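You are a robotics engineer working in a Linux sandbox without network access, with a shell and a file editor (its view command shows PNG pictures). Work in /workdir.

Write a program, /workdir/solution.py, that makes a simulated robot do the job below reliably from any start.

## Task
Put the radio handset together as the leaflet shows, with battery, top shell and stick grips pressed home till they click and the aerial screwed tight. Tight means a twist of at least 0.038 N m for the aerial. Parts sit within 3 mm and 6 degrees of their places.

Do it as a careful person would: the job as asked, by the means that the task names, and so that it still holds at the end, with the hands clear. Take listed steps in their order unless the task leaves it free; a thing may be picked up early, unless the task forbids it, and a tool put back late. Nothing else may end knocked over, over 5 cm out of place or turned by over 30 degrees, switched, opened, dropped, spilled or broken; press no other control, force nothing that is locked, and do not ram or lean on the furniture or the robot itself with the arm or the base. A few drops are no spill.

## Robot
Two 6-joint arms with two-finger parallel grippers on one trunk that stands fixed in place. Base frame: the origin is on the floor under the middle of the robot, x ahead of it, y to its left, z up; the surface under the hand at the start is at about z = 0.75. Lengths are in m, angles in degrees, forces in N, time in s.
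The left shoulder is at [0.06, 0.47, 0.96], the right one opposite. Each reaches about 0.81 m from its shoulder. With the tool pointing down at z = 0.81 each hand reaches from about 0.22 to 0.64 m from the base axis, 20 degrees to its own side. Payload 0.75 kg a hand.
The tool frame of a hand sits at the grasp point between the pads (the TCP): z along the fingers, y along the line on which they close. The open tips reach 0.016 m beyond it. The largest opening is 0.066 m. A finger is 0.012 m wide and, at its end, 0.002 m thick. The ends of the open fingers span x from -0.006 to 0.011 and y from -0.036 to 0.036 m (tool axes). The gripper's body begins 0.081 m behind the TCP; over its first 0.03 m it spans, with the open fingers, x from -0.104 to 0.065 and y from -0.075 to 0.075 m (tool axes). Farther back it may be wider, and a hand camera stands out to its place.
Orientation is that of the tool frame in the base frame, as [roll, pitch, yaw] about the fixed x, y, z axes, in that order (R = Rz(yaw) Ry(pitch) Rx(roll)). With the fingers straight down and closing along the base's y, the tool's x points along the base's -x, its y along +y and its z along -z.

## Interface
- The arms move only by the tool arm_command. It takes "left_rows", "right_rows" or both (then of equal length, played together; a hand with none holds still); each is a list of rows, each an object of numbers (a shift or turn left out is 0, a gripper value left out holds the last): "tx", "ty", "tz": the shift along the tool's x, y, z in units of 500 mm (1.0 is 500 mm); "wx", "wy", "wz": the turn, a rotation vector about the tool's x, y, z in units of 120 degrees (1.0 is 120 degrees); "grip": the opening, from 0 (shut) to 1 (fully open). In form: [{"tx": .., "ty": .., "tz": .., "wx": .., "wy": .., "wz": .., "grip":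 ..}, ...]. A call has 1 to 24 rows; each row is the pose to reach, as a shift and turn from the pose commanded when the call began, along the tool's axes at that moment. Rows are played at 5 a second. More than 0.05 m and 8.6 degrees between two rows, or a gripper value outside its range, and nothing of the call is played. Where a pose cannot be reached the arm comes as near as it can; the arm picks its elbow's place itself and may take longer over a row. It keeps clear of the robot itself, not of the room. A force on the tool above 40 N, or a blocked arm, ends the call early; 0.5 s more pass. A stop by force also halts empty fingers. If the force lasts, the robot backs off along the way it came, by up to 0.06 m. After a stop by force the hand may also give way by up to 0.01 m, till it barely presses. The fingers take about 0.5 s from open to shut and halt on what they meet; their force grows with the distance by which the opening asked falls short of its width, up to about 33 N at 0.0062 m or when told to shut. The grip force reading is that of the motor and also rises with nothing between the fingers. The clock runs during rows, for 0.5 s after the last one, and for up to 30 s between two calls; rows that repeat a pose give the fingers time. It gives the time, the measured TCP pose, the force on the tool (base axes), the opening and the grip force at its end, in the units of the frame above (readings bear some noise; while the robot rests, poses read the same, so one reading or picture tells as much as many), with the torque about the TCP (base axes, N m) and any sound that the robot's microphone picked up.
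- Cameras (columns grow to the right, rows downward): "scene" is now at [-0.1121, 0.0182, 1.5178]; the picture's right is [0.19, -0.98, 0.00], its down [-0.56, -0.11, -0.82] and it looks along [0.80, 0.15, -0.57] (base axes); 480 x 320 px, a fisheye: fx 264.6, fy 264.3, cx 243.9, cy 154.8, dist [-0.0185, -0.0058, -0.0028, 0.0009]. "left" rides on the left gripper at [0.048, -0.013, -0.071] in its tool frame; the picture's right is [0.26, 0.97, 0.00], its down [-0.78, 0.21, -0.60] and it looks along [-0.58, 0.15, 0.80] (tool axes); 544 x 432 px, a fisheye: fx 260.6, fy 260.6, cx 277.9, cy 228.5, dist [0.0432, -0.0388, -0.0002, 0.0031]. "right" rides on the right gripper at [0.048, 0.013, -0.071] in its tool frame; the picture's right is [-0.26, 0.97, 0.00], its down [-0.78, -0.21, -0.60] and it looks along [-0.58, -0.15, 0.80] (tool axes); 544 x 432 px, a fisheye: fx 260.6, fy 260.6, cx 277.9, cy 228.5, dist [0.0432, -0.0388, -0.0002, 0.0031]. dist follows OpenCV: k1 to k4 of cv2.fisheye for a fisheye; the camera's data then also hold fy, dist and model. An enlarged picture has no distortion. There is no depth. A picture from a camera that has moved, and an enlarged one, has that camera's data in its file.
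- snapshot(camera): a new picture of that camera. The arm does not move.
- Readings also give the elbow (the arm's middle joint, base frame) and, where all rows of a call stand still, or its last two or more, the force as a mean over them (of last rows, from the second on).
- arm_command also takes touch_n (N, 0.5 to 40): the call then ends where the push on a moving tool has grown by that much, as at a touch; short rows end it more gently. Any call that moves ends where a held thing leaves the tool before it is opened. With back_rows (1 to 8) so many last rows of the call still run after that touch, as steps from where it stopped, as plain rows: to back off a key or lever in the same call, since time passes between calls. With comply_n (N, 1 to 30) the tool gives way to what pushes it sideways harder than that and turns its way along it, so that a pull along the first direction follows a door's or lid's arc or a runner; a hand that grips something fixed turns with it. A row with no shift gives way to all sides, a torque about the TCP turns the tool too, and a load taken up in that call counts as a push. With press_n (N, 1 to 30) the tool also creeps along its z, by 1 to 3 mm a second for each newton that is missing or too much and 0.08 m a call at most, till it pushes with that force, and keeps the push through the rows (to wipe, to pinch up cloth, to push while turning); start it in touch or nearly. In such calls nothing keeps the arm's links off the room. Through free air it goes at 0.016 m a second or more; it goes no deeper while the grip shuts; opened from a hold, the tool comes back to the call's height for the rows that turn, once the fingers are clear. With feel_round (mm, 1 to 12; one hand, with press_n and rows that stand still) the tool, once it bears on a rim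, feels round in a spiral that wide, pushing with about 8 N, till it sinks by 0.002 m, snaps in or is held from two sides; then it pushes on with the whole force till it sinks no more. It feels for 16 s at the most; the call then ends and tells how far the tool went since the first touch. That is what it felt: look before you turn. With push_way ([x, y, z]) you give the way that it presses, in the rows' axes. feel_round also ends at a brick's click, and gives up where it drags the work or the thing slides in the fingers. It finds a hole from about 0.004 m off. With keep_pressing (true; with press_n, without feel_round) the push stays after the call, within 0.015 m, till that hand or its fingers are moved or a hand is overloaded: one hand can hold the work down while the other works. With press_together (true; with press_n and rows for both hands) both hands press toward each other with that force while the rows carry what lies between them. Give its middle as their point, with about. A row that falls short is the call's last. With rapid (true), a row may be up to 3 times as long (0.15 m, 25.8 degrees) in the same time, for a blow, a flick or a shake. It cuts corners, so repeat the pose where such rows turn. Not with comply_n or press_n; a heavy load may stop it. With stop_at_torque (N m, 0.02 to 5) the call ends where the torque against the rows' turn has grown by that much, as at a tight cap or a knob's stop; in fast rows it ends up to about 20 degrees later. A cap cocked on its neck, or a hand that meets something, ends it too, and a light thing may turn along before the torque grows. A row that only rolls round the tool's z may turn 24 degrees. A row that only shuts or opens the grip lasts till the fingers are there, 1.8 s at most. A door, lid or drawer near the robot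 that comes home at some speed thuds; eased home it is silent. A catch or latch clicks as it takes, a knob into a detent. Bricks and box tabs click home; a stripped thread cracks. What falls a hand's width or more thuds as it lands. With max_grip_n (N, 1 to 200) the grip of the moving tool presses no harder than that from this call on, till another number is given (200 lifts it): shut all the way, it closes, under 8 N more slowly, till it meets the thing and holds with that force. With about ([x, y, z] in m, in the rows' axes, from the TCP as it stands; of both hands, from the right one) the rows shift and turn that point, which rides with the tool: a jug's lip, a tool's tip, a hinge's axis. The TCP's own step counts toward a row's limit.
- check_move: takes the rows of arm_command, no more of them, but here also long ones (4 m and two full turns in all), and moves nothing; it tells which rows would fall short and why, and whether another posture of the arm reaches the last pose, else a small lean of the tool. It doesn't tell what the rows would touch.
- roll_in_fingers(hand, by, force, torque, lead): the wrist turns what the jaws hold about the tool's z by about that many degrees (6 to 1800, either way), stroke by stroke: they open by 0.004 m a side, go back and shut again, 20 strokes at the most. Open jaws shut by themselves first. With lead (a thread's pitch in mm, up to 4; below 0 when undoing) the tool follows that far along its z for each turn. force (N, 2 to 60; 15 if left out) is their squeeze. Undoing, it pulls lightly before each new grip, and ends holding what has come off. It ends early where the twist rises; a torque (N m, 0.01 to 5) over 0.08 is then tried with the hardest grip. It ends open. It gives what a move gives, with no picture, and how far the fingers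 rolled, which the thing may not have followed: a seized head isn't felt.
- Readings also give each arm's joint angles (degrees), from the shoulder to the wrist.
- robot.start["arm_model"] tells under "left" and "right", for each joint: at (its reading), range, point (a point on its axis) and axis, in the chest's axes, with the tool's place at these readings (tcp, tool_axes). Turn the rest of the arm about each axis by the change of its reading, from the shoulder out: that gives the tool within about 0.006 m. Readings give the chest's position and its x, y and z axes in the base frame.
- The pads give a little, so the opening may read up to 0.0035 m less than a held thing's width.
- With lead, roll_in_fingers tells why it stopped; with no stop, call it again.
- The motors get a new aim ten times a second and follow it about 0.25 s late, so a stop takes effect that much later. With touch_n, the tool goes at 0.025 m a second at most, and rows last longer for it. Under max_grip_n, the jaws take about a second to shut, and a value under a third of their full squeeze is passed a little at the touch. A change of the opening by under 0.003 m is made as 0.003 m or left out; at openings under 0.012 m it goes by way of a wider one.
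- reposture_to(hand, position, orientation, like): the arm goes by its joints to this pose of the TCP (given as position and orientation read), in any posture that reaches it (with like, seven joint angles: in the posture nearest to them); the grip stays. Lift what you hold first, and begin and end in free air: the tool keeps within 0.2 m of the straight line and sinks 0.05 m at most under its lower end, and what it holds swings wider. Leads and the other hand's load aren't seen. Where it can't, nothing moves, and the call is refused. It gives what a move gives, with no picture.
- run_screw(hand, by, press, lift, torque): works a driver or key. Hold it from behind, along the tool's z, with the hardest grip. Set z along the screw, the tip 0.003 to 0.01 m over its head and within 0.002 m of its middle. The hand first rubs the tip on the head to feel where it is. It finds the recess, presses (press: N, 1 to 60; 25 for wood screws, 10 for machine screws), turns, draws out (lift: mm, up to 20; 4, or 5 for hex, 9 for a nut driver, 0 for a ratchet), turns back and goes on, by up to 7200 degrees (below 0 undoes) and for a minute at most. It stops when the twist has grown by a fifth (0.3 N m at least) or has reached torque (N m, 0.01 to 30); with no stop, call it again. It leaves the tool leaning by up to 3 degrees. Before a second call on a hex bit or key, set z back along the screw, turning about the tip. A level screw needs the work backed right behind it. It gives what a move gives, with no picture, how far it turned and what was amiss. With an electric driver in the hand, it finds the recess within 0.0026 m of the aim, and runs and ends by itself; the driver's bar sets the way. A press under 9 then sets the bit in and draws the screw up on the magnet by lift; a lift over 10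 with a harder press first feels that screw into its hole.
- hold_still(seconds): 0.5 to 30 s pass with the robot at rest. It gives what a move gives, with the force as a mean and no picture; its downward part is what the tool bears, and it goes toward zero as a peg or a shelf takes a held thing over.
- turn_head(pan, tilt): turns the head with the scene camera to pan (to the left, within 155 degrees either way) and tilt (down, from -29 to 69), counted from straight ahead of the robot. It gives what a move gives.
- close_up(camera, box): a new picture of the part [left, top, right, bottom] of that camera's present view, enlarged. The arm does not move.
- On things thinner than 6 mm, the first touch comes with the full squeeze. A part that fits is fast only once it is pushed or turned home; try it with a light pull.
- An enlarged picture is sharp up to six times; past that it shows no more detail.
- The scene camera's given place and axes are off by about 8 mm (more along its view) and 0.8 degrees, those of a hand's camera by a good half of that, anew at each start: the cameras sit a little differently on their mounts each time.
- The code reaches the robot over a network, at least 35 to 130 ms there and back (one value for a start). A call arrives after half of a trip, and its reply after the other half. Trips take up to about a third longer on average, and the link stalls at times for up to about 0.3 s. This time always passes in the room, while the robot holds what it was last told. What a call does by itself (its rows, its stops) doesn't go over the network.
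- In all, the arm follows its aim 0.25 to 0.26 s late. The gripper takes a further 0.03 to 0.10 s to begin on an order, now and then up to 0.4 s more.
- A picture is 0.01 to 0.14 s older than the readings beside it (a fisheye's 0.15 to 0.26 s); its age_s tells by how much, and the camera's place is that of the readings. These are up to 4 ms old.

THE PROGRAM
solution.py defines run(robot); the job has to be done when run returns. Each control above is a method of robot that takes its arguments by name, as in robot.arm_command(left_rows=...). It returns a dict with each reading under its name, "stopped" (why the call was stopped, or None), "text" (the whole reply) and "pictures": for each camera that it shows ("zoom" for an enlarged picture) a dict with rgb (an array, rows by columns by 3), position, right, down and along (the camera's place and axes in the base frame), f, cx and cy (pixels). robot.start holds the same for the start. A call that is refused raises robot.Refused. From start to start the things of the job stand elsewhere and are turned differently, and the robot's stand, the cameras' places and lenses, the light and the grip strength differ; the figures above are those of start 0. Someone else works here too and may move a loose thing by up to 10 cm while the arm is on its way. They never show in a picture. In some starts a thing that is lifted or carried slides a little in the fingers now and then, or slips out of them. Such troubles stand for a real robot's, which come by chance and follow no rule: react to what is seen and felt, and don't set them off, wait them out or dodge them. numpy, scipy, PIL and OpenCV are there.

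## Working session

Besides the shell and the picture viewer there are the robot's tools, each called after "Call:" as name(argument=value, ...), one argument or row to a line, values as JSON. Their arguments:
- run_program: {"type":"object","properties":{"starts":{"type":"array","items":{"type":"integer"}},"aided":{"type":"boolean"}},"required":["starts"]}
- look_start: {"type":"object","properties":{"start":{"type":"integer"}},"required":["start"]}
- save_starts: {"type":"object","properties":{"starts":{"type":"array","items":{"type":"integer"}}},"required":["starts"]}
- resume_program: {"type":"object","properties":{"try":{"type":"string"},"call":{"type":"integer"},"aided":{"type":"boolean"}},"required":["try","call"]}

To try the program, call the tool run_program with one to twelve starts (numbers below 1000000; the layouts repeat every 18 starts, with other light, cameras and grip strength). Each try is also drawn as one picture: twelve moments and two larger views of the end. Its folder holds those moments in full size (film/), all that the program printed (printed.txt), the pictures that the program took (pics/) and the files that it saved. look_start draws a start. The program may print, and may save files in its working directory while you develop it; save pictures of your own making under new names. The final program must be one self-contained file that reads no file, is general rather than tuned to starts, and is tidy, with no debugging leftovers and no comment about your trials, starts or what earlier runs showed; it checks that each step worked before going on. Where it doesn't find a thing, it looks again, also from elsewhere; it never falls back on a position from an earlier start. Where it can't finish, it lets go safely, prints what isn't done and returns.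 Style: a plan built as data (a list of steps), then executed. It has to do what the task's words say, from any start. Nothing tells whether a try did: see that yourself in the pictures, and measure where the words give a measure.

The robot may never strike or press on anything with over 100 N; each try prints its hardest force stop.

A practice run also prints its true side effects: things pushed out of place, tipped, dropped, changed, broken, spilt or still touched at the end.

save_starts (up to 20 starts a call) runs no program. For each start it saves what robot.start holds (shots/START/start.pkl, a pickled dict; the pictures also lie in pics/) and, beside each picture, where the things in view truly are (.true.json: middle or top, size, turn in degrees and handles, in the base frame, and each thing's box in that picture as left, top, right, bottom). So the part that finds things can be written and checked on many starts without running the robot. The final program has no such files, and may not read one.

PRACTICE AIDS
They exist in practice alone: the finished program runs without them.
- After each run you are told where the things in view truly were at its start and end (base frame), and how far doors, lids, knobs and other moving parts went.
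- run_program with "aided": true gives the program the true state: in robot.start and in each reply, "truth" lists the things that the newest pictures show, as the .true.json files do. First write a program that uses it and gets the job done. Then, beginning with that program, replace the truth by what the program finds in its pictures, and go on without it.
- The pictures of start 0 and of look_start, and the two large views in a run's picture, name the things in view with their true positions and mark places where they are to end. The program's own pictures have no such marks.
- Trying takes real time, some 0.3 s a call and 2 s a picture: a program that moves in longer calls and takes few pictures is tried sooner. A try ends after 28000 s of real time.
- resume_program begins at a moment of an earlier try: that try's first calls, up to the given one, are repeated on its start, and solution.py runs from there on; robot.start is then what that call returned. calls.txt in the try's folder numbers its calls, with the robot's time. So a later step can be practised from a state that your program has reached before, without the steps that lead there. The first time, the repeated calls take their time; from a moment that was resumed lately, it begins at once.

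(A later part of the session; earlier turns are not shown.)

```bash
cd /workdir/dev; cat plan.py; cat dbg.py
```

```text
from arm import *


# ---------------------------------------------------------------- what goes where

UP = np.array([0.0, 0.0, 1.0])


@dataclass(eq=False)
class Part:
    """A loose part and how to handle it. Lengths are in mm, in the part's own axes; the fingers close along its x."""
    name: str
    shape: Shape
    tint: tuple             # its red, green and blue as shares of those of the board's wood
    blanks: list            # boxes within which it has another colour
    width: float            # between the fingers
    pinches: list           # where the fingers hold it, with the side (1 or -1 along y) on which the camera is
    leans: range            # how far the hand may lean about the closing axis, in degrees
    rests: list             # roll and pitch in which it can lie, the upright first
    is_round: bool = False
    leeway: int = 0         # from how many steps of lean it tips into its rest by itself
    pose: np.ndarray = field(default=None, repr=False)

    def __post_init__(self):
        self.corners = np.concatenate(self.shape.corners)
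        self.middle = (self.corners.min(0) + self.corners.max(0)) / 2
        self.cloud = np.r_[self.corners, self.shape.edges(np.ones(3))[0][::3]]
        body = self.corners[self.corners[:, 2] < 0.025]
        self.centre, self.area = (body.min(0) + body.max(0)) / 2, np.prod(np.sort(np.ptp(body, axis=0))[1:])
        self.overhangs = np.ptp(body, axis=0).max() > 0.06
        self.attitudes = [rpy(*rest, yaw) for rest in self.rests for yaw in range(0, 360, 360 if self.is_round and rest[0] % 180 == 0 else 15)]
        self.spins = np.array([pose(R=rpy(yaw=a)) for a in range(0, 360, 15 if self.is_round else 360)])
        self.holds = np.array([pose(np.array(point) * MM, rpy(lean) @ rpy(yaw=-90 * side) @ DOWN) @ pose(-PAD)
                               for point, side in self.pinches for lean in self.leans])
        self.hold_costs = np.repeat([0.15 * (k // 2) for k in range(len(self.pinches))], len(self.leans))

    def resting(self, R, spot):
        """The pose in which the part lies, turned by R, with its middle over the spot."""
        return pose(spot - np.r_[(R @ self.middle)[:2], (self.corners @ R[2]).min()], R)

    def squared(self, T):
        """For a round part, the same pose with its x axis level."""
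        if not self.is_round:
            return T
        axis = T[:3, 2]
        x = unit(np.cross(UP, axis) if abs(axis[2]) < 0.98 else np.cross((0, 1, 0), axis))
        return pose(T[:3, 3], np.c_[x, np.cross(axis, x), axis])

    def coloured(self, T, shot, pixels):
        """At which of the pixels the part at pose T would show its colour."""
        eye = carry(inv(T), shot.T[:3, 3])
        rays = shot.ray(pixels) @ T[:3, :3] * 2
        shares = self.shape.first_hits(eye, eye + rays)
        points = (eye + np.minimum(shares, 1)[:, None] * rays) / MM
        return np.all([shares < 1] + [((points < low) | (points > high)).any(1) for low, high in self.blanks], axis=0)


def both_sides(*points):
    return [(point, side) for point in points for side in (1, -1)]


def stick_grip(name):
    shape = round_shape([(4.65, 0), (4.65, 8.9), (7.5, 8.9), (7.5, 16.45), (6, 18)])
    return Part(name, shape, (1.2, 1.28, 0.55), [], 15, [((0, 0, 13), 1)], range(-180, 180, 5), [(0, 0), (90, 0), (180, 0)], True, 2)


def loose_parts():
    button = round_shape([(7.5, 0.2), (7.5, 1.7), (5.75, 1.8), (5.75, 6.8), (5.75, 16.8), (4.5, 18)])
    button.ring(2.7, 0.2)
    aerial = round_shape([(5.9, 0), (5.9, 21.6), (2.9, 25.9), (2, 25.9), (2, 111), (3.3, 111), (3.3, 115.5), (0.9, 117)], (0, 3, 5, 6))
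    holes = [((-r, y - r, 13), (r, y + r, 15)) for y, r in ((2, 8.8), (-21, 5.6), (-44, 8.8))]
    parts = [
        Part("battery", battery_shape(), (0.3, 1.0, 0.92), [((-15, 11.85, -1), (15, 25, 18))], 26,
             both_sides((0, -1, 9), (0, -7, 9), (0, 5, 9)), range(-180, 180, 5), [(0, 0), (180, 0), (0, 90), (0, -90), (90, 0)]),
        Part("circuit board", circuit_board_shape(), (0.24, 0.71, 0.62), [((-20, -40, 1.7), (20, 40, 30))], 19,
             [((-1.9, 23.5, 8), -1), ((-1.9, -23.5, 8), 1)], range(-35, 36, 5), [(0, 0)]),
        Part("lamp button", button, (1.3, 0.85, 0.44), [], 11.5, [((0, 0, 11), 1)], range(-180, 180, 5), [(0, 0), (96.5, 0), (180, 0)], True, 3),
        Part("top shell", top_shell_shape(), (1.0, 0.36, 0.44), holes + [((-15, 17.2, 13), (15, 73.2, 15))], 54,
             both_sides(*[(0, y, 7.5) for y in (-5, -20, 10, -35, 25, 40)]), range(-35, 36, 5), [(0, 0)]),
        stick_grip("first stick grip"),
        stick_grip("second stick grip"),
        Part("aerial", aerial, (0.23, 0.25, 0.3), [((-9, -9, 25), (9, 9, 120))], 4,
             [((0, 2.9, 34), 1)], range(-110, 111, 5), [(0, 0), (91.3, 0)], True),
    ]
    return {part.name: part for part in parts}


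# ---------------------------------------------------------------- room to move

BODY = body_points()


class Relief:
    """The height of everything on the table, grown sideways by several margins."""
    CELL, CORNER, MARGINS = 0.002, np.array([0.0, -0.8]), (0, 2, 7, 13)

    def __init__(self, things, fixture):
        self.heights = np.full((450, 800), TABLE, np.float32)
        self.heights[:60, 220:580] = 1.15
        for shape, T in things:
            for corners, planes in zip(shape.corners, shape.solids):
                self.stamp(carry(T, corners), planes @ inv(T))
        self.grown = [cv2.dilate(self.heights, cv2.getStructuringElement(cv2.MORPH_ELLIPSE, (2 * m + 1,) * 2)) for m in self.MARGINS]
        self.far_edge = fixture[0, 3] + BOARD[:, 0].max() * MM

    def stamp(self, corners, planes):
        mask = np.zeros(self.heights.shape, np.uint8)
        cells = ((corners[:, :2] - self.CORNER) / self.CELL).astype(np.int32)
        cv2.fillConvexPoly(mask, cv2.convexHull(np.ascontiguousarray(cells[:, ::-1])), 1)
        i, j = np.nonzero(mask)
        roof = planes[planes[:, 2] > 0.2]
        top = -(((np.c_[i, j] + 0.5) * self.CELL + self.CORNER) @ roof[:, :2].T + roof[:, 3]) / roof[:, 2]
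        self.heights[i, j] = np.maximum(self.heights[i, j], top.min(1, initial=corners[:, 2].max()))

    def within_bounds(self, spot):
        return 0.1 < spot[0] < self.far_edge + 0.13 and abs(spot[1]) < 0.6

    def room(self, poses, points, margin):
        """How high the lowest of the points lies over what is under it, for each pose."""
        x, y, z = np.moveaxis(poses[..., :3, :3] @ points.T + poses[..., :3, 3:], -2, 0)
        i, j = (np.clip(((v - c) / self.CELL).astype(int), 0, n - 1) for v, c, n in zip((x, y), self.CORNER, self.heights.shape))
        return (z - self.grown[margin][i, j]).min(-1)

    def intrusion(self, poses):
        """How far the hand's body dips among whatever stands behind the board."""
        x, _, z = np.moveaxis(poses[..., :3, :3] @ BODY.T + poses[..., :3, 3:], -2, 0)
        return np.maximum(np.minimum(x - self.far_edge - 0.03, TABLE + 0.1 - z).max(-1), 0)


def within_reach(arm, T):
    """The pose, drawn in level toward the shoulder if the arm cannot stretch so far."""
    wrist, most = arm.linkage.wrist(inv(step(arm.errors[0])) @ T), 0.98 * (arm.linkage.upper + arm.linkage.fore)
    excess = np.linalg.norm(wrist[:2]) - math.sqrt(most ** 2 - wrist[2] ** 2)
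    return shifted(T, -max(excess, 0) * unit(wrist * (1, 1, 0)))


def route(arm, goal, relief, points, lowest):
    """Joint angles for a way up, across and down to the goal, as low as leaves the points of the tool frame room."""
    start, ways = arm.tool, []
    for height in np.arange(max(min(start[2, 3], goal[2, 3]), lowest), 1.07, 0.02):
        for back in (0, 0.05, 0.1):
            up, over = (within_reach(arm, shifted(T, (-back, 0, max(height - T[2, 3], 0)))) for T in (start, goal))
            rise = arm.line(up)
            cross = arm.line(over, start=rise[-1])
            path = rise + cross + arm.line(goal, start=cross[-1])
            wide, tight = (np.array([arm.tool_at(q) for q in part]) for part in (rise[-1:] + cross, path))
            ways.append((min(relief.room(wide, points, 3).min() - 0.015, relief.room(tight, points, 1).min()), path))
            if ways[-1][0] > 0:
                return path
    return max(ways, key=lambda way: way[0])[1]


def beyond(value, limit, scale):
    return (np.maximum(value - limit, 0) / scale) ** 2


def strain(arm, tools):
    """How awkward the poses are for the arm's joints; infinite where they are out of reach."""
    q = np.degrees(arm.joints_for(tools))
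    elbow, roll, pitch, spin = q[..., 2] - math.degrees(arm.linkage.bend), np.abs(q[..., 3]), q[..., 4], np.abs(q[..., 5])
    cost = beyond(-elbow, -45, 15) + beyond(elbow, 125, 10) + beyond(pitch, 105, 10) + beyond(-pitch, -40, 12) + beyond(spin, 140, 25)
    return np.where((elbow > 16) & (elbow < 150) & (pitch > 15) & (pitch < 120) & (roll < 110) & (spin < 168), cost, np.inf)


def approach_height(part, T):
    """How far over its grasp the hand is when it looks at the part."""
    return max(0.04, carry(T, part.corners)[:, 2].max() - carry(T, np.array(part.pinches[0][0]) * MM)[2] + 0.02)


def grasps(arm, part, holds, T, relief, lift, opening, guided=False):
    """For each of the holds of the part at pose T, what its best tool pose costs, and that pose."""
    tools = (part.squared(T) @ part.spins)[:, None] @ holds
    lean = np.degrees(np.arccos(np.clip(-tools[..., 2, 2], -1, 1)))
    cost = np.where((lean < 66) & (np.abs(tools[..., 2, 1]) < 0.45), (lean / 30) ** 2 + 10 * (np.abs(tools[..., 2, 1]) - np.abs(tools[..., 2, 1]).min()), np.inf)
    able = np.isfinite(cost)
    cost[able] += strain(arm, tools[able]) + 0.3 * strain(arm, pose(lift * UP) @ tools[able])
    able = np.isfinite(cost)
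    if able.any():
        fingers = finger_points(opening)
        tight, near = (relief.room(tools[able], fingers, margin) for margin in (0, 1))
        body, wide = (relief.room(tools[able], BODY, margin) for margin in (2, 3))
        crowding = (not guided) * np.minimum(beyond(-near, -0.002, 0.002), 1.5) + np.minimum(beyond(-wide, -0.012, 0.008), 1.5)
        cost[able] += np.where((tight > 0) & (body > 0.003), crowding + relief.intrusion(tools[able]) / 0.01, np.inf)
    cost += 0.03 * np.abs(arm.joints_for(tools)[..., 5])
    best = cost.argmin(0), np.arange(len(holds))
    return cost[best], tools[best]


def pick_opening(part):
    return min(part.width * MM + 0.016, OPENING)


def release_opening(part):
    return min(part.width * MM + 0.008, OPENING)


def rest_poses(part, fixture, relief):
    """Poses in which the part could be set down on free spots of the board. An upright part stays upright."""
    spots = [carry(fixture, (x, y, 0)) for x in (-0.12, -0.09, -0.065, 0.07, 0.1) for y in np.arange(-0.2, 0.21, 0.05)]
    poses = []
    for rest in part.rests[:1] if part.pose[2, 2] > 0.9 else part.rests:
        for yaw in range(0, 360, 360 if part.is_round and rest[0] % 180 == 0 else 30):
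            poses += [part.resting(rpy(*rest, yaw), spot) for spot in spots]
    poses = np.array(poses)
    local = (inv(fixture) @ poses)[:, :2] @ np.c_[part.corners, np.ones(len(part.corners))].T / MM
    on_board = ((local > BOARD.min(0)[:, None] + 4) & (local < BOARD.max(0)[:, None] - 4)).all((1, 2))
    return poses[on_board & (relief.room(poses, part.cloud, 2) > -0.001)]


@dataclass
class Move:
    """One carry: the arm takes the part with the tool at pick, and leaves the part at goal with the tool at place."""
    arm: Arm
    pick: np.ndarray
    place: np.ndarray
    goal: np.ndarray
    last: bool
    cost: float


RELAY_COST = 4.0


def next_move(arms, part, seat, entry, fixture, relief):
    """The first carry of the cheapest way to the seat, which may lead over one or two rests on the board."""
    def table(T, lift, opening, guided=False):
        found = [grasps(arm, part, part.holds, T, relief, lift, opening, guided) for arm in arms]
        return np.concatenate([cost + part.hold_costs / 2 for cost, _ in found]), np.concatenate([tools for _, tools in found])

    def move(way, goal, places, last):
        k = int(way.argmin())
        return Move(arms[k // len(part.holds)], picks[k], places[k], goal, last, way[k]) if np.isfinite(way[k]) else None

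    start, picks = table(part.pose, approach_height(part, part.pose), pick_opening(part))
    end, places = table(seat, entry + 0.025, release_opening(part), True)
    direct = start + 1.5 * end
    rests = rest_poses(part, fixture, relief) if direct.min() > RELAY_COST and np.isfinite(start).any() else []
    if not len(rests):
        return move(direct, seat, places, True)
    tables = [table(T, approach_height(part, T), pick_opening(part)) for T in rests]
    take = np.array([cost for cost, _ in tables]) + 0.5 * (rests[:, 2:3, 2] < 0.9)
    tilts, index = np.arange(-part.leeway, part.leeway + 1), np.arange(len(start)).reshape(-1, len(part.leans))
    others = np.array([np.roll(index, tilt, 1).ravel() for tilt in tilts])
    tilted = take[:, others] + 0.05 * tilts[:, None] ** 2
    put = tilted.min(1)
    to_go = (take + 1.5 * end).min(1) + RELAY_COST
    to_go = np.minimum(to_go, (take + (put + to_go[:, None]).min(0)).min(1) + RELAY_COST)
    ways = start + put + to_go[:, None]
    k = ways.min(1).argmin()
    if direct.min() <= ways[k].min():
        return move(direct, seat, places, True)
    return move(ways[k], rests[k], tables[k][1][others[tilted[k].argmin(0), index.ravel()]], False)
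import pickle,time,sys,traceback
np.set_printoptions(precision=1,suppress=True,linewidth=200)
FITS=[]; OUT=open('log.txt','w'); RIG=[None]
def say(*a): print('%6.1f'%(RIG[0].readings['time'] if RIG[0] else 0),*a,file=OUT,flush=True)
def g6(A,B): return gap(A,B)*([1e3]*3+[57.3]*3)
def pack(s): return {k:(list(v) if isinstance(v,list) else v) for k,v in vars(s).items()}
_locate=locate
def locate(shape,T,shots,screens=(),*a,**k):
    r=_locate(shape,T,shots,screens,*a,**k); who=sys._getframe(1).f_code.co_name
    s=shots[0]; FITS.append(dict(who=who,shape=pack(shape),guess=T,fit=r[0],share=r[1],screens=[(pack(a),b,c) for a,b,c in screens],rgb=cv2.imencode('.png',s.rgb)[1],f=s.f,cx=s.centre[0],cy=s.centre[1],T=s.T.copy(),time=RIG[0].readings['time']))
    if who not in('regard','find_handset','<listcomp>'): say('  fit',len(FITS)-1,who,'%.2f'%r[1],g6(T,r[0]))
    return r
_call=Rig.call
def call(self,name,**k):
    RIG[0]=self; r=_call(self,name,**k)
    extra=[l for l in r['text'].split('\n') if any(w in l.lower() for w in('sound','click','thud','crack','stop','short','heard','roll')) and 'stops so far' not in l]
    if extra: say('  TEXT',name,' / '.join(extra)[:500])
    return r
Rig.call=call
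def wrap(cls,name,f):
    old=getattr(cls,name)
    def new(self,*a,**k):
        r=old(self,*a,**k); f(self,r,*a,**k); return r
    setattr(cls,name,new)
def before(cls,name,f):
    old=getattr(cls,name)
    def new(self,*a,**k):
        f(self,*a,**k); return old(self,*a,**k)
    setattr(cls,name,new)
def truth(*names):
    if 'truth' not in RIG[0].readings: return
    T=RIG[0].call('snapshot',camera='scene')['truth']; T=T['things'] if isinstance(T,dict) else T
    say('  TRUTH',[(o['name'][:6],o['centre'],o.get('yaw'),o.get('tilt')) for o in T if any(n[-6:] in o['name'] for n in names)])
A3=lambda r:'%.1f %.1f %.1f'%(r[0]*1e3,r[1]*1e3,r[2])
wrap(Arm,'nudge',lambda s,r,T,p,*a:say('    n' if not a else '    d',s.miss(T,p)*1e3))
wrap(Arm,'push',lambda s,r,q,p,f:say('    push',f[-1],r,(carry(s.tool,p)-carry(s.tool_at(q),p))*1e3,'F',np.array(s.reading('wrist_force'))))
wrap(Arm,'grip',lambda s,r,o,**k:o or say('  grip %.1f -> %.1f  %.1f N'%(o*1e3,r*1e3,s.reading('grip_force'))))
wrap(Hand,'watch',lambda s,r,st,*a:say('  watch',len(FITS)-2,'%.2f %.2f'%(FITS[-2]['share'],FITS[-1]['share']),FITS[-1]['who'][:4],g6(s.handset@st.place,s.arm.tool@s.held),'in hand',s.held[:3,3]*1e3))
wrap(Hand,'check',lambda s,r,*a:say('  CHECK',A3(r),'handset %.2f'%FITS[-2]['share']))
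wrap(Bench,'find',lambda s,r,p,*a:say(' find',p.name,r and ((inv(s.fixture)@p.pose)[:3,3]*1e3,Rotation.from_matrix(p.pose[:3,:3]).as_euler('xyz',degrees=True))))
lean=lambda T:'%.0f'%np.degrees(np.arccos(np.clip(-T[2,2],-1,1)))
before(Hand,'pick',lambda s,p,m:say(' MOVE',s.arm.side,m.last,'%.1f'%m.cost,'lean',lean(m.pick),lean(m.place)))
for n in('set_down','put_aside','drop_low','press_home','scan','inspect','screw','calibrate'): before(Hand,n,lambda s,*a,n=n:say(' >>',n,s.arm.side))
before(Hand,'screw',lambda s,*a:truth('aerial')); wrap(Hand,'screw',lambda s,r,*a:truth('aerial'))
before(Job,'carry_out',lambda s,st:say('=====',st.action,st.part,'cpu %.0f'%time.process_time()))
wrap(Arm,'spin',lambda s,r,an,*a:a and say('    spun to %.0f'%np.degrees(s.q[5]),np.array(s.reading('wrist_force'))))
wrap(Bench,'seat',lambda s,r,p,*a:truth(p.name,'lower shell'))
_init=Failure.__init__
def _f(self,*a): _init(self,*a); say('  FAILURE',*a,'@',sys._getframe(1).f_code.co_name,sys._getframe(2).f_code.co_name,sys._getframe(3).f_code.co_name)
Failure.__init__=_f
_follow=Arm.follow
def follow(s,path,free=True):
    q=s.q; r=_follow(s,path,free)
    say('      J',s.side[0],'plan',(path[-1]-q)*1e3,'err',(s.q-path[-1])*1e3,'b',s.bias*1e3,'f',s.friction*1e3,int(free)); return r
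Arm.follow=follow
wrap(Arm,'lower',lambda s,r,p,dd,*a:say('    lower %.1f short %.1f'%(dd*1e3,r*1e3)))
_run=run
def run(robot):
    try: _run(robot)
    except Exception: say(traceback.format_exc()[-1200:]); print('CRASH')
    finally: pickle.dump(dict(fits=FITS),open('log.pkl','wb'))
```

```bash
cd /workdir/dev; cat world.py shapes.py
```

```text
from plan import *


# ---------------------------------------------------------------- finding things

WOODS = [(1, 1, 1), (0.7, 0.63, 0.39), (0.85, 0.65, 0.48)]


def block(xs, ys, zs):
    return np.array([(x, y, z) for x in xs for y in ys for z in zs])


def wood_colour(shots, fixture):
    """The colour that the board has in these pictures of one camera."""
    spots = carry(fixture, block(np.linspace(-0.13, 0.11, 25), np.linspace(-0.25, 0.25, 50), (0,)))
    colours = np.concatenate([shot.sample(shot.project(spots)[None])[0][shot.inside(shot.project(spots))] for shot in shots])
    return np.median(colours[colours[:, 1] >= np.median(colours[:, 1]) * 0.75], axis=0)


def tinted(shot, tint, glare=1.15):
    """Where the picture has this tint, lit or in shade. What is more than glare times as bright as a wood is not that wood."""
    shares = shot.smooth / shot.wood
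    hue, brightness = unit(shares), np.linalg.norm(shares, axis=-1)
    rivals = np.max([hue @ unit(wood) * (brightness < glare * np.linalg.norm(wood)) for wood in WOODS], axis=0)
    least, brightness = 0.97 if max(tint) < 0.5 else np.maximum(rivals, 0.98), brightness / np.linalg.norm(tint)
    return (hue @ unit(tint) > least) & (brightness > 0.27) & (brightness < 1.5)


def landed(part, T, eye, ground):
    """The pose at which the part meets the ground when it is slid along the line of sight."""
    sight = unit(carry(T, part.middle) - eye)
    trials = pose(R=T[:3, :3]) + np.zeros((200, 1, 1))
    trials[:, :3, 3] = T[:3, 3] + np.linspace(-0.06, 0.04, 200)[:, None] * sight
    in_view = np.cumprod(ground.room(trials, part.centre[None], 0) > 0)
    return trials[np.argmax(np.arange(200) * in_view * (ground.room(trials, part.cloud, 0) > 0))]


def levelled(part, T):
    """The pose without a small tilt, which a part that lies flat cannot have."""
    up = T[2, :3]
    rest = max((rpy(*rest)[2] for rest in part.rests), key=lambda axis: axis @ up)
    lying = rest if abs(rest[2]) > 0.5 or not part.is_round else np.r_[unit(up[:2]) * np.linalg.norm(rest[:2]), rest[2]]
    if lying @ up < math.cos(math.radians(3.5 if part.overhangs else 10)):
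        return T
    return T @ pose(part.centre, turn(np.cross(lying, up))) @ pose(-part.centre)


def grid_over(part, T, shot):
    """Pixels that cover the part at pose T, and the area that each stands for."""
    corners = shot.project(carry(T, part.corners))
    low, high = np.maximum(corners.min(0), 0), np.minimum(corners.max(0), shot.size - 1)
    pitch = max(1, int(math.sqrt(np.prod(np.maximum(high - low, 0)) / 1500) + 0.5))
    pixels = np.stack(np.meshgrid(*[np.arange(int(a), b, pitch, dtype=int) for a, b in zip(low, high)]), -1).reshape(-1, 2)
    return pixels[part.coloured(T, shot, pixels)], pitch ** 2


def shows(part, T, shot):
    """The share of the part at pose T that has its colour in the picture."""
    pixels, _ = grid_over(part, T, shot)
    return tinted(shot, part.tint)[pixels[:, 1], pixels[:, 0]].mean() if len(pixels) > 10 else 0.0


def overlap(part, T, shot, patch):
    """How well the part at pose T matches a patch of its colour, from 0 to 1."""
    pixels, area = grid_over(part, T, shot)
    common = patch[pixels[:, 1], pixels[:, 0]].sum() * area
    return common / max(len(pixels) * area + patch.sum() - common, 1)


def patches(part, shot, ground):
    """The patches of the part's colour that could be the part."""
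    scale = shot.f / (shot.T[2, 3] - TABLE) * abs(shot.T[2, 2])
    taken = np.zeros(shot.rgb.shape[:2], bool)
    for glare in (1.15, np.inf):
        mask = tinted(shot, part.tint, glare) & ~taken
        joined = cv2.morphologyEx(mask.astype(np.uint8), cv2.MORPH_CLOSE, np.ones((2 * int(0.002 * scale) + 1,) * 2))
        count, labels, stats, centres = cv2.connectedComponentsWithStats(joined)
        for k in range(1, count):
            spot = shot.on_level(centres[k], TABLE + 0.022)
            area = stats[k, cv2.CC_STAT_AREA] * (np.linalg.norm(spot - shot.T[:3, 3]) / shot.f) ** 2
            if 0.25 < area / part.area < 2 and ground.within_bounds(spot):
                taken |= labels == k
                yield mask & (labels == k)


def identify(part, shot, patch, ground):
    """The score and pose of the part's best fit to a patch. In doubt, the part stands upright."""
    eye, centre = shot.T[:3, 3], np.argwhere(patch).mean(0)[::-1]
    spot, guesses = shot.on_level(centre, TABLE + 0.022), []
    for R in part.attitudes:
        T = landed(part, pose(spot - R @ part.centre, R), eye, ground)
        pixels, _ = grid_over(part, T, shot)
        if len(pixels):
            T = shifted(T, spot - shot.on_level(pixels.mean(0), TABLE + 0.022))
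            guesses.append((overlap(part, T, shot, patch), T))
    fits = [(0.0, None)]
    for _, guess in sorted(guesses, key=lambda g: -g[0])[:6]:
        for scales in ((4, 2, 1), (2, 1)):
            T, share, _ = refine(part.shape, guess, [shot], stiffness=belief(3, 6 if part.overhangs else 2, 10), scales=scales)
            fits.append((share * overlap(part, T, shot, patch) * (1.0 if T[2, 2] > 0.9 else 0.87), T))
    score, T = max(fits, key=lambda f: f[0])
    return score, T if T is None else landed(part, T, eye, ground)


class Bench:
    """What is where on the table. The lower shell, as the head camera finds it, fixes the frame for both arms."""

    def __init__(self, rig):
        self.rig, self.parts, self.seated = rig, loose_parts(), {}
        self.board, self.pegs, self.blocks, self.shell, self.leaflet = board_shape(), pegs_shape(), blocks_shape(), lower_shell_shape(), []
        self.head = self.fixture = self.wood = None
        self.correction = np.eye(4)

    def handset(self, without=None, blocks=True):
        """The shape of the handset as far as it is put together."""
        shape = Shape().add(self.shell, np.eye(4))
        for part, place in self.seated.items():
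            if part is not without:
                shape.add(part.shape, place)
        return shape.add(self.blocks, np.eye(4)) if blocks else shape

    def look(self, points, margin=0):
        picture = self.rig.enlarge("scene", self.head, points, margin)
        return Shot(picture, self.correction @ camera_pose(picture), self.wood)

    def halves(self, fixture):
        return [self.look(carry(fixture, block((-0.2, 0.2), ys, (0,)))) for ys in ((-0.08, 0.36), (-0.42, 0.06))]

    def outskirts(self):
        return [self.look(block(xs, (y, y + 0.35), (TABLE,))) for xs in ((0.2, 0.5), (0.45, 0.75)) for y in (-0.62, -0.32, -0.02, 0.28)]

    def find_fixture(self, pan, tilt):
        """Find the board and the leaflet with the head turned this way."""
        self.rig.call("turn_head", pan=pan, tilt=tilt)
        self.head, self.correction = camera_pose(self.rig.call("snapshot", camera="scene")["pictures"]["scene"]), np.eye(4)
        wide, height = self.look(block((0.2, 0.75), (-0.5, 0.7), (TABLE, 1.0))), TABLE + BOARD_HEIGHT * MM
        T = sweep(self.board, wide, np.arange(0.27, 0.6, 0.006), np.arange(-0.25, 0.25, 0.006), height, range(-30, 31, 3))
        T = locate(self.board, T, [wide], stiffness=belief(12, 1, 3))[0]
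        both = self.handset().add(self.board, np.eye(4))
        T, share, _ = locate(both, T, self.halves(T), reach=0.07, ranges=(0.97, 1, 1.03), stiffness=belief(20, 1, 3), keep=4)
        if share < 0.5:
            return False
        eye = wide.T[:3, 3]
        upright = pose(eye, turn(np.cross(T[:3, 2], UP))) @ pose(-eye)
        self.correction = pose((height - (upright @ T)[2, 3]) * UP) @ upright
        self.fixture, wide.T = self.correction @ T, self.correction @ wide.T
        self.wood, shape = wood_colour([wide], self.fixture), leaflet_shape()
        xs, ys = self.fixture[0, 3] + np.arange(0.18, 0.36, 0.006), self.fixture[1, 3] + np.arange(0.2, 0.55, 0.006)
        self.leaflet = [(shape, sweep(shape, wide, xs, ys, TABLE, range(-16, 17, 2)))]
        return True

    def ground(self):
        return Relief([(self.board, self.fixture), (self.handset(), self.fixture)], self.fixture)

    def loose(self):
        return [part for part in self.parts.values() if part not in self.seated]

    def relief(self, without=None):
        things = [(shape, self.fixture) for shape in (self.board, self.pegs, self.handset(without))] + self.leaflet
        return Relief(things + [(p.shape, p.pose) for p in self.loose() if p is not without and p.pose is not None], self.fixture)

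    def sightings(self, part, shots, ground):
        """Scores and poses of what may be the part, best first, leaving out what is known to be another part."""
        others = np.array([carry(p.pose, p.centre) for p in self.parts.values() if p is not part and p.pose is not None
                           and (p not in self.seated or unit(p.tint) @ unit(part.tint) > 0.97)]).reshape(-1, 3)
        found = []
        for shot in shots:
            eye = shot.T[:3, 3]
            for score, T in (identify(part, shot, patch, ground) for patch in patches(part, shot, ground)):
                if score > 0.15 and (np.linalg.norm(np.cross(others - eye, unit(carry(T, part.centre) - eye)), axis=1) > 0.009).all():
                    found.append((score, T))
        return sorted(found, key=lambda f: -f[0])

    def find(self, part, shots, look):
        """Find the part in the pictures and confirm it in a closer one."""
        ground, part.pose = self.ground(), None
        for _, rough in self.sightings(part, shots, ground)[:3]:
            for score, T in self.sightings(part, [look(carry(rough, part.corners), 5)], ground):
                if score > 0.4 and np.linalg.norm(carry(T, part.centre) - carry(rough, part.centre)) < 0.04:
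                    part.pose = part.squared(levelled(part, T))
                    return True
        return False

    def survey(self):
        """Find every loose part that is not where it was last seen."""
        shots = self.halves(self.fixture)
        for part in self.loose():
            if part.pose is not None and max(shows(part, part.pose, shot) for shot in shots) < 0.4:
                part.pose = None
        for part in self.loose():
            if part.pose is None:
                self.find(part, shots, self.look)

    def seat(self, part, place):
        part.pose, self.seated[part] = self.fixture @ place, place
from geo import *


# ---------------------------------------------------------------- the parts, in mm, turned as the leaflet shows them

BOARD = outline(250, 520, centre=(-10, 0))
BOARD_HEIGHT = 14
TABLE = 0.75


def board_shape():
    """The board with its two rails."""
    shape = Shape(8)
    shape.prism(BOARD, -BOARD_HEIGHT, 0, foot=False)
    for y in (148, 192):
        shape.prism(outline(48, 6, centre=(35, y)), 0, 8)
    return shape


def pegs_shape():
    shape = Shape(8)
    for centre in ((-75, -127), (-75, -172), (-40, -222)):
        shape.prism(outline(5, 5, centre=centre), 0, 7)
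    return shape


def blocks_shape():
    """The blocks that hold the lower shell on the board, with a little play."""
    shape = Shape(2)
    for side in (1, -1):
        for centre, size in [((side * 33.3, y), (10.9, 21.7)) for y in (57.9, 0, -57.9)] + [((0, side * 86.2), (21.7, 10.9))]:
            shape.prism(outline(*size, centre=centre), 0, 8.45)
            shape.ring(2.2, 9, centre)
    return shape


def lower_shell_shape():
    shape = Shape(2)
    outer, inner = outline(54, 160, 9.1), outline(48.9, 154.9, 6.5)
    for k in range(len(outer)):
        wall = np.array([outer[k - 1], outer[k], inner[k], inner[k - 1]])
        shape.solid(np.r_[level(wall, 0), level(wall, 13.7)])
    shape.solid(np.r_[level(inner, 0), level(inner, 2.8)])
    for corners, z in ((outer, 13.7), (inner, 13.7), (inner, 2.8), (outer, 0)):
        shape.loop(corners, z)
    for side in (1, -1):
        shape.turned([(4, 2.8), (4, 10.8), (1.96, 10.8), (1.96, 15.75)], (side * 13, -21 + side * 34))
        shape.turned([(3, 2.8), (3, 10.8)], (-side * 13, -21 + side * 34))
        for y in (29.2, 67.6):
            shape.prism(outline(1.85, 9.5, centre=(side * 14.5, y)), 2.8, 6.7)
        for y in (22, -66):
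            shape.prism(outline(3.4, 8.1, centre=(side * 22.7, y)), 2.8, 16)
    shape.prism(outline(30.8, 2.5, centre=(0, 23)), 2.8, 6.7)
    shape.turned([(4.45, 2.8), (4.45, 25.3), (2, 25.3), (2, 33.8), (1.2, 35)], (0, -69), rings=(0, 1, 2, 3))
    return shape


def battery_shape():
    shape = Shape(1.5)
    core = outline(24, 42.8, centre=(0, -1.6))
    shape.solid(np.concatenate([level(outline(24 + 2 * r, 42.8 + 2 * r, r, (0, -1.6), 2), 8.5 + side * z)
                                for r, z in ((1, 7.5), (0.7, 8.2), (0.01, 8.5)) for side in (1, -1)]))
    for k in range(4):
        for a, b in (((*core[k - 1], 1), (*core[k], 1)), ((*core[k - 1], 16), (*core[k], 16)), ((*core[k], 1), (*core[k], 16))):
            shape.cone(a, b, 1, 1)
    shape.line((-12, 11.85, 17), (12, 11.85, 17))
    shape.path([(-12.8, 11.85, 16.8), (-12.8, 20.6, 16.8), (12.8, 20.6, 16.8), (12.8, 11.85, 16.8)])
    for x, radius in ((-6.3, 2.9), (6.3, 3.7)):
        shape.add(round_shape([(radius, 20.8), (radius, 24)], rings=(1,), spacing=1.5), pose((x * MM, 0, 8.5 * MM), rpy(-90)))
    return shape


def circuit_board_shape():
    shape = Shape(1.5)
    shape.prism(outline(38, 80, 2.66, pieces=2), 0, 1.6, foot=False)
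    for side in (1, -1):
        centre = (0, side * 22.95)
        shape.ring(2.24, 1.6, (side * 13, side * 34))
        shape.prism(outline(15.2, 15.2, centre=centre), 1.6, 11.8, foot=False)
        shape.prism(outline(3.8, 9.75, centre=(-9.5, centre[1])), 2.3, 10.95)
        shape.ring(4.96, 12.1, centre)
        shape.turned([(2.2, 14.5), (2.2, 28.25), (1.3, 29.15)], centre, rings=(1, 2))
    shape.prism(outline(6.8, 6.8), 1.6, 4.1)
    shape.turned([(2, 4.1), (2, 10.2)])
    shape.prism(outline(5, 18, centre=(13.45, 0)), 1.6, 3.3, foot=False)
    shape.turned([(2.5, 1.6), (2.5, 9.1)], (-13.95, -12))
    return shape


def top_shell_shape():
    shape = Shape(2)
    shape.prism(outline(54, 160, 9), 0, 13.6)
    shape.loop(outline(29.9, 56, centre=(0, 45.2)), 13.6)
    for y in (2, -44):
        shape.ring(9.9, 14.1, (0, y))
        shape.ring(6.15, 14.1, (0, y))
    shape.ring(6.35, 13.6, (0, -21))
    shape.ring(2.5, 13.6, (0, -69))
    return shape


def round_shape(profile, rings=None, spacing=1.0):
    shape = Shape(spacing)
    shape.turned(profile, rings=rings)
    return shape


def leaflet_shape():
    """A card that leans back on its stand."""
    shape = Shape(8)
    face = [(-92, -210, 0), (56, -210, 265), (56, 210, 265), (-92, 210, 0)]
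    shape.path(face + face[:1])
    shape.solid(face + [(96, -210, 0), (96, 210, 0)])
    return shape


# ---------------------------------------------------------------- the hand, in mm in the tool frame

OPENING = 0.066
PAD = np.array([2.9, 0, 13.8]) * MM
FINGER_TIP = np.array([(8.2, -0.1, 16.45), (-1.65, -0.15, 16.3), (-1.6, 1.5, 17.5), (7.9, 1.5, 17.5)])
FINGER_WAIST = np.array([(15.35, 3.95, -21.7), (-15.2, 3.6, -21.7), (-15, 18.4, -21.7), (15.75, 18.4, -21.7)])
FINGER_WINDOW = np.array([(-5.45, 3.8, -21.7), (1.9, 1.7, -1.2), (5.85, 3.8, -21.7)])
HAND_BODY = [((-36, 36), (-77, 77), (-135, -80)), ((-105, -36), (-26, 26), (-150, -78)), ((28, 67), (-32, 32), (-115, -58)),
             ((-45, 45), (-45, 45), (-220, -135))]


def fingers_shape(opening):
    shape = Shape(1)
    root = 2 * FINGER_WAIST - FINGER_TIP
    for side in (1, -1):
        tip, waist, window, far = ((p + (0, opening / MM / 2, 0)) * (1, side, 1) for p in (FINGER_TIP, FINGER_WAIST, FINGER_WINDOW, root))
        shape.solid(np.r_[tip, far])
        shape.path([waist[1], tip[1], tip[0], tip[3], waist[3]])
        shape.path(window)
    return shape


def finger_points(opening):
    """Points on the outside of both fingers."""
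    corners = [FINGER_TIP + share * (FINGER_WAIST - FINGER_TIP) for share in np.r_[0:0.5:0.1, 0.5:2.5:0.25]]
    points = np.concatenate([c + share * (np.roll(c, 1, 0) - c) for c in corners for share in (0, 0.33, 0.67)])
    points[:, 1] = np.minimum(points[:, 1], 30) + opening / MM / 2
    return np.r_[points, points * (1, -1, 1)] * MM


def body_points():
    """Points on the outside of the gripper's body and wrist."""
    points = []
    for box in HAND_BODY:
        grid = np.stack(np.meshgrid(*[np.linspace(a, b, int((b - a) / 14) + 2) for a, b in box]), -1).reshape(-1, 3)
        points.append(grid[((grid == np.min(box, 1)) | (grid == np.max(box, 1))).any(1)])
    return np.concatenate(points) * MM
```

```bash
cd /workdir/dev; cat geo.py
```

```text
import contextlib
import math
from dataclasses import dataclass, field

import cv2
import numpy as np
from scipy.optimize import least_squares
from scipy.spatial import ConvexHull
from scipy.spatial.transform import Rotation

MM = 0.001


# ---------------------------------------------------------------- poses

def pose(p=(0, 0, 0), R=None):
    T = np.eye(4)
    T[:3, 3] = p
    if R is not None:
        T[:3, :3] = R
    return T


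def rpy(roll=0.0, pitch=0.0, yaw=0.0):
    return Rotation.from_euler("xyz", [roll, pitch, yaw], degrees=True).as_matrix()


def turn(vector):
    return Rotation.from_rotvec(vector).as_matrix()


def turn_of(R):
    return Rotation.from_matrix(R[:3, :3]).as_rotvec()


def inv(T):
    return pose(-T[:3, :3].T @ T[:3, 3], T[:3, :3].T)


def carry(T, points):
    return np.asarray(points) @ T[:3, :3].T + T[:3, 3]


def step(twist):
    return pose(twist[:3], turn(twist[3:]))


def gap(A, B):
    """The shift and turn that lead from pose A to pose B, in A's axes."""
    D = inv(A) @ B
    return np.r_[D[:3, 3], turn_of(D)]


def unit(v):
    v = np.asarray(v, float)
    return v / np.maximum(np.linalg.norm(v, axis=-1, keepdims=True), 1e-12)


def shifted(T, offset):
    return pose(T[:3, 3] + offset, T[:3, :3])


DOWN = rpy(180, 0, 180)


# ---------------------------------------------------------------- shapes

def outline(width, length, radius=0.0, centre=(0, 0), pieces=4):
    """Corners of a rectangle with rounded corners, counter-clockwise."""
    points = []
    for k, (sx, sy) in enumerate(((1, 1), (-1, 1), (-1, -1), (1, -1))):
        for a in np.radians(90 * k + np.linspace(0, 90, pieces + 1 if radius else 1)):
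            points.append((sx * (width / 2 - radius) + radius * math.cos(a), sy * (length / 2 - radius) + radius * math.sin(a)))
    return np.array(points) + centre


def circle(radius, centre=(0, 0), pieces=24):
    a = np.linspace(0, 2 * np.pi, pieces, endpoint=False)
    return np.c_[np.cos(a), np.sin(a)] * radius + centre


def level(points, z):
    return np.c_[points, np.full(len(points), z)]


class Shape:
    """The edges that a camera can find on a thing, and the convex solids that hide edges. Built in mm."""

    def __init__(self, spacing=1.5):
        self.spacing = spacing
        self.points, self.tangents = np.zeros((0, 3)), np.zeros((0, 3))
        self.rounds, self.solids, self.corners = np.zeros((0, 8)), [], []

    def line(self, a, b):
        a, b = np.array(a, float), np.array(b, float)
        n = max(1, int(np.linalg.norm(b - a) / self.spacing + 0.47))
        along = (np.arange(n)[:, None] + 0.5) / n
        self.points = np.r_[self.points, (a + along * (b - a)) * MM]
        self.tangents = np.r_[self.tangents, np.tile(unit(b - a), (n, 1))]

    def path(self, corners):
        for a, b in zip(corners[:-1], corners[1:]):
            self.line(a, b)

    def loop(self, corners, z):
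        self.path(level(np.r_[corners, corners[:1]], z))

    def ring(self, radius, z, centre=(0, 0)):
        rim = circle(1.0, pieces=max(10, int(2 * np.pi * radius / self.spacing + 0.47)))
        self.points = np.r_[self.points, level(rim * radius + centre, z) * MM]
        self.tangents = np.r_[self.tangents, level(rim[:, ::-1] * (-1, 1), 0)]

    def solid(self, corners):
        corners = np.array(corners, float) * MM
        self.corners.append(corners)
        self.solids.append(np.unique(ConvexHull(corners).equations.round(6), axis=0))

    def prism(self, corners, bottom, top, foot=True):
        self.solid(np.r_[level(corners, bottom), level(corners, top)])
        self.loop(corners, top)
        if foot:
            self.loop(corners, bottom)
        if len(corners) == 4:
            for x, y in corners:
                self.line((x, y, bottom), (x, y, top))

    def cone(self, a, b, first, last):
        """A round surface from a to b with these radii at its ends. Its outline depends on the view."""
        a, b = np.array(a, float), np.array(b, float)
        n = int(np.linalg.norm(b - a) / self.spacing + 0.47)
        along = (np.arange(n)[:, None] + 0.5) / max(n, 1)
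        taper = (last - first) / np.linalg.norm(b - a)
        self.rounds = np.r_[self.rounds, np.c_[(a + along * (b - a)) * MM, np.tile(unit(b - a), (n, 1)),
                                               (first + along * (last - first)) * MM, np.full(n, taper)]]

    def turned(self, profile, centre=(0, 0), rings=None):
        """A round body from its (radius, height) corners, of which all or those listed in rings show as edges."""
        for k, (r, z) in enumerate(profile):
            if rings is None or k in rings:
                self.ring(r, z, centre)
        for (r0, z0), (r1, z1) in zip(profile[:-1], profile[1:]):
            if z1 - z0 > 0.2:
                self.solid(np.r_[level(circle(r0, centre, 12), z0), level(circle(r1, centre, 12), z1)])
                self.cone((*centre, z0), (*centre, z1), r0, r1)

    def add(self, other, T):
        """Take in another shape that stands at pose T."""
        self.points = np.r_[self.points, carry(T, other.points)]
        self.tangents = np.r_[self.tangents, other.tangents @ T[:3, :3].T]
        middle, axis, sizes = np.split(other.rounds, [3, 6], axis=1)
        self.rounds = np.r_[self.rounds, np.c_[carry(T, middle), axis @ T[:3, :3].T, sizes]]
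        self.corners += [carry(T, corners) for corners in other.corners]
        self.solids += [planes @ inv(T) for planes in other.solids]
        return self

    def edges(self, eye):
        """Edge points and tangents, with the outlines of the round surfaces as seen from eye."""
        middle, axis, radius, taper = np.split(self.rounds, [3, 6, 7], axis=1)
        height = ((eye - middle) * axis).sum(1, keepdims=True)
        out = eye - middle - height * axis
        cosine = (radius + taper * height) / np.maximum(np.linalg.norm(out, axis=1, keepdims=True), 1e-9)
        keep = np.abs(cosine[:, 0]) < 0.98
        points, tangents = [self.points], [self.tangents]
        for sign in (1, -1):
            side = cosine * unit(out) + sign * np.sqrt(np.maximum(1 - cosine ** 2, 0)) * np.cross(axis, unit(out))
            points.append((middle + radius * side)[keep])
            tangents.append(unit(axis + taper * side)[keep])
        return np.concatenate(points), np.concatenate(tangents)

    def first_hits(self, eye, points, margin=0.0):
        """At what share of the way from eye to each point one of the solids, grown by margin, is met."""
        shares = np.full(len(points), np.inf)
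        for planes in self.solids:
            start = planes[:, :3] @ eye + planes[:, 3] - margin
            slope = (points - eye) @ planes[:, :3].T
            at = -start / np.where(np.abs(slope) < 1e-12, 1e-12, slope)
            enter = np.where(slope < 0, at, 0).max(1)
            leave = np.where(slope >= 0, at, 1).min(1)
            shares = np.minimum(shares, np.where(enter < leave, enter, np.inf))
        return shares

    def hides(self, eye, points, margin=-0.1 * MM):
        return self.first_hits(eye, points, margin) < 1


# ---------------------------------------------------------------- pictures

class Shot:
    """An enlarged picture with the pose of its camera (x right, y down, z along the view) and the colour it gives the board."""

    def __init__(self, picture, T=None, wood=None):
        self.rgb, self.wood = picture["rgb"], wood
        self.smooth = cv2.GaussianBlur(self.rgb.astype(np.float32), (0, 0), 0.9)
        self.f, self.centre = picture["f"], np.array([picture["cx"], picture["cy"]])
        self.T = camera_pose(picture) if T is None else T
        self.size = np.array(self.rgb.shape[1::-1])

    def project(self, points):
        local = carry(inv(self.T), points)
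        return self.f * local[..., :2] / np.maximum(local[..., 2:], 1e-4) + self.centre

    def ray(self, pixel):
        pixel = np.asarray(pixel, float)
        local = np.concatenate([(pixel - self.centre) / self.f, np.ones_like(pixel[..., :1])], -1)
        return unit(local @ self.T[:3, :3].T)

    def on_level(self, pixel, z):
        ray = self.ray(pixel)
        return self.T[:3, 3] + ray * ((z - self.T[2, 3]) / ray[..., 2:])

    def inside(self, pixels, border=3):
        return ((pixels > border) & (pixels < self.size - 1 - border)).all(-1)

    def sample(self, pixels):
        grid = pixels.astype(np.float32)
        return cv2.remap(self.smooth, grid[..., 0], grid[..., 1], cv2.INTER_LINEAR, borderMode=cv2.BORDER_REPLICATE)

    def edges_across(self, pixels, normals, reach, keep=4):
        """Offsets along the normals (px) and strengths of the clearest edges near each pixel."""
        offsets = np.arange(-reach - 2, reach + 3)
        across = pixels[:, None] + offsets[None, :, None] * normals[:, None]
        along = normals[:, None, ::-1] * (-1, 1)
        profile = sum(self.sample(across + k * along) for k in (-3, -1.5, 0, 1.5, 3)) / 5
        change = (profile[:, 2:] - profile[:, :-2]) / 2
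        slope = np.sqrt((change ** 2).mean(-1) + 3 * change.var(-1))
        before, peak, after = slope[:, :-2], slope[:, 1:-1], slope[:, 2:]
        strength = np.where((peak > before) & (peak >= after), peak / (0.7 + 0.012 * profile[:, 2:-2].mean(-1)), 0)
        place = offsets[2:-2] + 0.5 * (before - after) / np.minimum(before - 2 * peak + after, -1e-6)
        best = np.argsort(-strength, 1)[:, :keep]
        return np.take_along_axis(place, best, 1), np.take_along_axis(strength, best, 1)


def camera_pose(picture):
    axes = np.array([picture["right"], picture["down"], picture["along"]], float).T
    return pose(picture["position"], Rotation.from_matrix(axes).as_matrix())


def seen_edges(shape, T, shot, screens=()):
    """The shape's edge points in view: their indices, points, pixels and normals in the picture."""
    eye = carry(inv(T), shot.T[:3, 3])
    points, tangents = shape.edges(eye)
    world = carry(T, points)
    pixels = shot.project(world)
    along = shot.project(carry(T, points + 1e-4 * tangents)) - pixels
    depth = (world - shot.T[:3, 3]) @ shot.T[:3, 2]
    index = np.flatnonzero(shot.inside(pixels) & (depth > 0.02) & (np.linalg.norm(along, axis=1) * depth > 3e-5 * shot.f))
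    index = index[~shape.hides(eye, points[index])]
    for other, place, margin in screens:
        index = index[~other.hides(carry(inv(place), shot.T[:3, 3]), carry(inv(place), world[index]), margin)]
    return index, points[index], pixels[index], unit(along[index])[:, ::-1] * (-1, 1)


def slopes(points, normals, T, shot):
    """How far each point moves along its normal (px) for a small shift and turn of the shape."""
    local = inv(shot.T) @ T
    at = carry(local, points)
    push = np.c_[normals, -(normals * at[:, :2]).sum(1) / at[:, 2]] * (shot.f / at[:, 2:]) @ local[:3, :3]
    return np.c_[push, np.cross(points, push)]


def nearest_edges(miss, strength, scale):
    """For each point, the offset of its likeliest edge and how much to trust it."""
    trust = np.clip(strength - 1, 0, 3) / 3 * np.exp(-0.5 * (miss / scale) ** 2)
    pick = trust.argmax(1)[:, None]
    return np.take_along_axis(miss, pick, 1)[:, 0], np.take_along_axis(trust, pick, 1)[:, 0]


def belief(shift, tilt, spin=None):
    """How firmly a fit is held to its guess, from the errors expected in mm and degrees."""
    return np.diag(1 / np.r_[np.broadcast_to(shift, 3) * MM, np.radians(np.r_[np.broadcast_to(tilt, 2), tilt if spin is None else spin])] ** 2)


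def about_vertical(stiffness, T):
    """A belief that is meant for the room's axes, in the axes of pose T."""
    axes = np.kron(np.eye(2), T[:3, :3])
    return axes.T @ stiffness @ axes


def across_sight(T, shot, shift):
    """A belief that lets a thing at pose T move across the line of sight alone, by about shift mm."""
    sight, stiffness = unit(carry(inv(T), shot.T[:3, 3])), belief(shift, 0.03)
    stiffness[:3, :3] += np.outer(sight, sight) / (0.03 * MM) ** 2
    return stiffness


def slid(T, eye, rise):
    """The pose moved along the line of sight, so that it rises by this much."""
    sight = eye - T[:3, 3]
    return shifted(T, sight * rise / sight[2])


LOOSE = belief(30, 20)


def refine(shape, T, shots, screens=(), guess=None, stiffness=LOOSE, scales=(5, 2.5, 1.2, 0.8)):
    """Lay the shape's edges on the pictures' edges. Returns the pose, the share of edges found and the information."""
    guess = T if guess is None else guess
    share, information = 0.0, np.zeros((6, 6))
    for scale in scales:
        found = []
        for shot in shots:
            _, points, pixels, normals = seen_edges(shape, T, shot, screens)
            if len(points):
                found.append((shot, points, pixels, normals) + shot.edges_across(pixels, normals, int(2.5 * scale + 2)))
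        if sum(len(f[1]) for f in found) < 12:
            return T, 0.0, np.zeros((6, 6))
        for _ in range(5):
            information, pull, trusts = np.zeros((6, 6)), np.zeros(6), []
            for shot, points, pixels, normals, place, strength in found:
                moved = ((shot.project(carry(T, points)) - pixels) * normals).sum(1)
                miss, trust = nearest_edges(place - moved[:, None], strength, scale)
                J = slopes(points, normals, T, shot)
                weighted = J.T * trust / (2 * scale) ** 2
                information += weighted @ J
                pull += weighted @ miss
                trusts.append(trust)
            T = T @ step(np.linalg.solve(information + stiffness, pull + stiffness @ gap(T, guess)))
        share = np.concatenate(trusts).mean()
    return T, share, information


def edge_maps(shot, shrink):
    """Edge strength of the shrunken picture for eight directions."""
    small = cv2.resize(shot.smooth, None, fx=1 / shrink, fy=1 / shrink, interpolation=cv2.INTER_AREA)
    gx, gy = (cv2.Sobel(small, cv2.CV_32F, dx, 1 - dx) / 8 for dx in (1, 0))
    floor = 1.0 + 0.03 * cv2.blur(small.mean(-1), (3, 3))
    maps = []
    for a in np.arange(8) * np.pi / 8:
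        across, along = (np.sqrt((g ** 2).mean(-1) + 3 * g.var(-1)) for g in (gx * math.cos(a) + gy * math.sin(a), gy * math.cos(a) - gx * math.sin(a)))
        strength = np.clip((across - 1.5 * along) / floor - 0.3, 0, 1).astype(np.float32)
        maps.append(cv2.GaussianBlur(strength, (0, 0), 0.8) - 0.6 * cv2.GaussianBlur(strength, (0, 0), 4))
    return maps


def directions(normals):
    return np.round(np.arctan2(normals[:, 1], normals[:, 0]) * 8 / np.pi).astype(int) % 8


def candidates(shape, T, shot, screens, reach, rolls=(0,), ranges=(1,), keep=3):
    """Poses within reach (m) across the line of sight at which the shape's edges fall on edges of the picture."""
    eye = shot.T[:3, 3]
    _, points, pixels, _ = seen_edges(shape, T, shot, screens)
    if len(points) < 12:
        return []
    middle = carry(T, points.mean(0))
    sight, distance = unit(middle - eye), np.linalg.norm(middle - eye)
    shrink = int(np.clip(np.ptp(pixels, axis=0).max() / 110, 1, 4))
    r = int(min(reach * shot.f / distance, 200) / shrink) + 1
    maps = [np.pad(m, r + 1) for m in edge_maps(shot, shrink)]
    peaks = []
    for roll in rolls:
        for factor in ranges:
            trial = pose(eye + (middle - eye) * factor, turn(sight * math.radians(roll))) @ pose(-middle) @ T
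            _, points, pixels, normals = seen_edges(shape, trial, shot, screens)
            every = max(1, len(points) // 250)
            cells = np.round((pixels[::every] + 0.5) / shrink - 0.5).astype(int)
            score = np.zeros((2 * r + 1, 2 * r + 1), np.float32)
            for (u, v), b in zip(cells, directions(normals[::every])):
                score += maps[b][v + 1:v + 2 * r + 2, u + 1:u + 2 * r + 2]
            score /= max(len(cells), 12)
            tops = np.argwhere((score == cv2.dilate(score, np.ones((5, 5)))) & (score > max(0.7 * score.max(), 0)))
            peaks += [(score[v, u], trial, (np.array([u, v]) - r) * shrink) for v, u in tops]
    poses = []
    for _, trial, shift in sorted(peaks, key=lambda p: -p[0]):
        at = carry(trial, carry(inv(T), middle))
        moved = shifted(trial, eye + shot.ray(shot.project(at) + shift) * np.linalg.norm(at - eye) - at)
        if all(np.linalg.norm(gap(moved, other) * (1, 1, 1, 0.03, 0.03, 0.03)) > 0.0015 for other in poses):
            poses.append(moved)
        if len(poses) == keep:
            break
    return poses


def shaken(shape, fit, shots, screens, guess, stiffness):
    """The best of a fit and of fits begun beside it, in the directions that the pictures tell least about."""
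    T, _, information = fit
    size = np.r_[1, 1, 1, [1 / np.ptp(shape.points, axis=0).max()] * 3]
    values, ways = np.linalg.eigh((information + stiffness) * np.outer(size, size))
    spread = math.sqrt(sum(len(seen_edges(shape, T, shot, screens)[0]) for shot in shots))
    nudges = [sign * min(spread / math.sqrt(value), 0.008) * way * size for value, way in zip(values[:3], ways.T) for sign in (1, -1)]
    return max([fit] + [refine(shape, T @ step(n), shots, screens, guess, stiffness, (2, 1.2)) for n in nudges], key=lambda f: f[1])


def locate(shape, T, shots, screens=(), reach=0.01, rolls=(0,), ranges=(1,), stiffness=LOOSE, keep=3):
    """The best fit of the shape within reach of pose T: pose, share of edges found, information."""
    starts = [T] + candidates(shape, T, shots[0], screens, reach, rolls, ranges, keep)
    fits = [refine(shape, start, shots, screens, T, stiffness, scales) for start in starts for scales in ((6, 3, 1.2), (2, 1.2))]
    fit = shaken(shape, max(fits, key=lambda f: f[1]), shots, screens, T, stiffness)
    return refine(shape, fit[0], shots, screens, T, stiffness, (1.2, 0.9))


def sweep(shape, shot, xs, ys, z, yaws):
    """The pose on a level grid at which the shape's edges fall best on those of the picture."""
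    maps, spots = np.array(edge_maps(shot, 2)), np.array([(x, y, z) for x in xs for y in ys])
    best = []
    for yaw in yaws:
        R = rpy(yaw=yaw)
        _, points, _, normals = seen_edges(shape, pose(spots.mean(0), R), shot)
        cells = np.clip((shot.project(points @ R.T + spots[:, None]) + 0.5) / 2, 0, np.array(maps.shape[:0:-1]) - 1).astype(int)
        score = maps[directions(normals), cells[..., 1], cells[..., 0]].mean(1)
        best.append((score.max(), pose(spots[score.argmax()], R)))
    return max(best, key=lambda b: b[0])[1]
```

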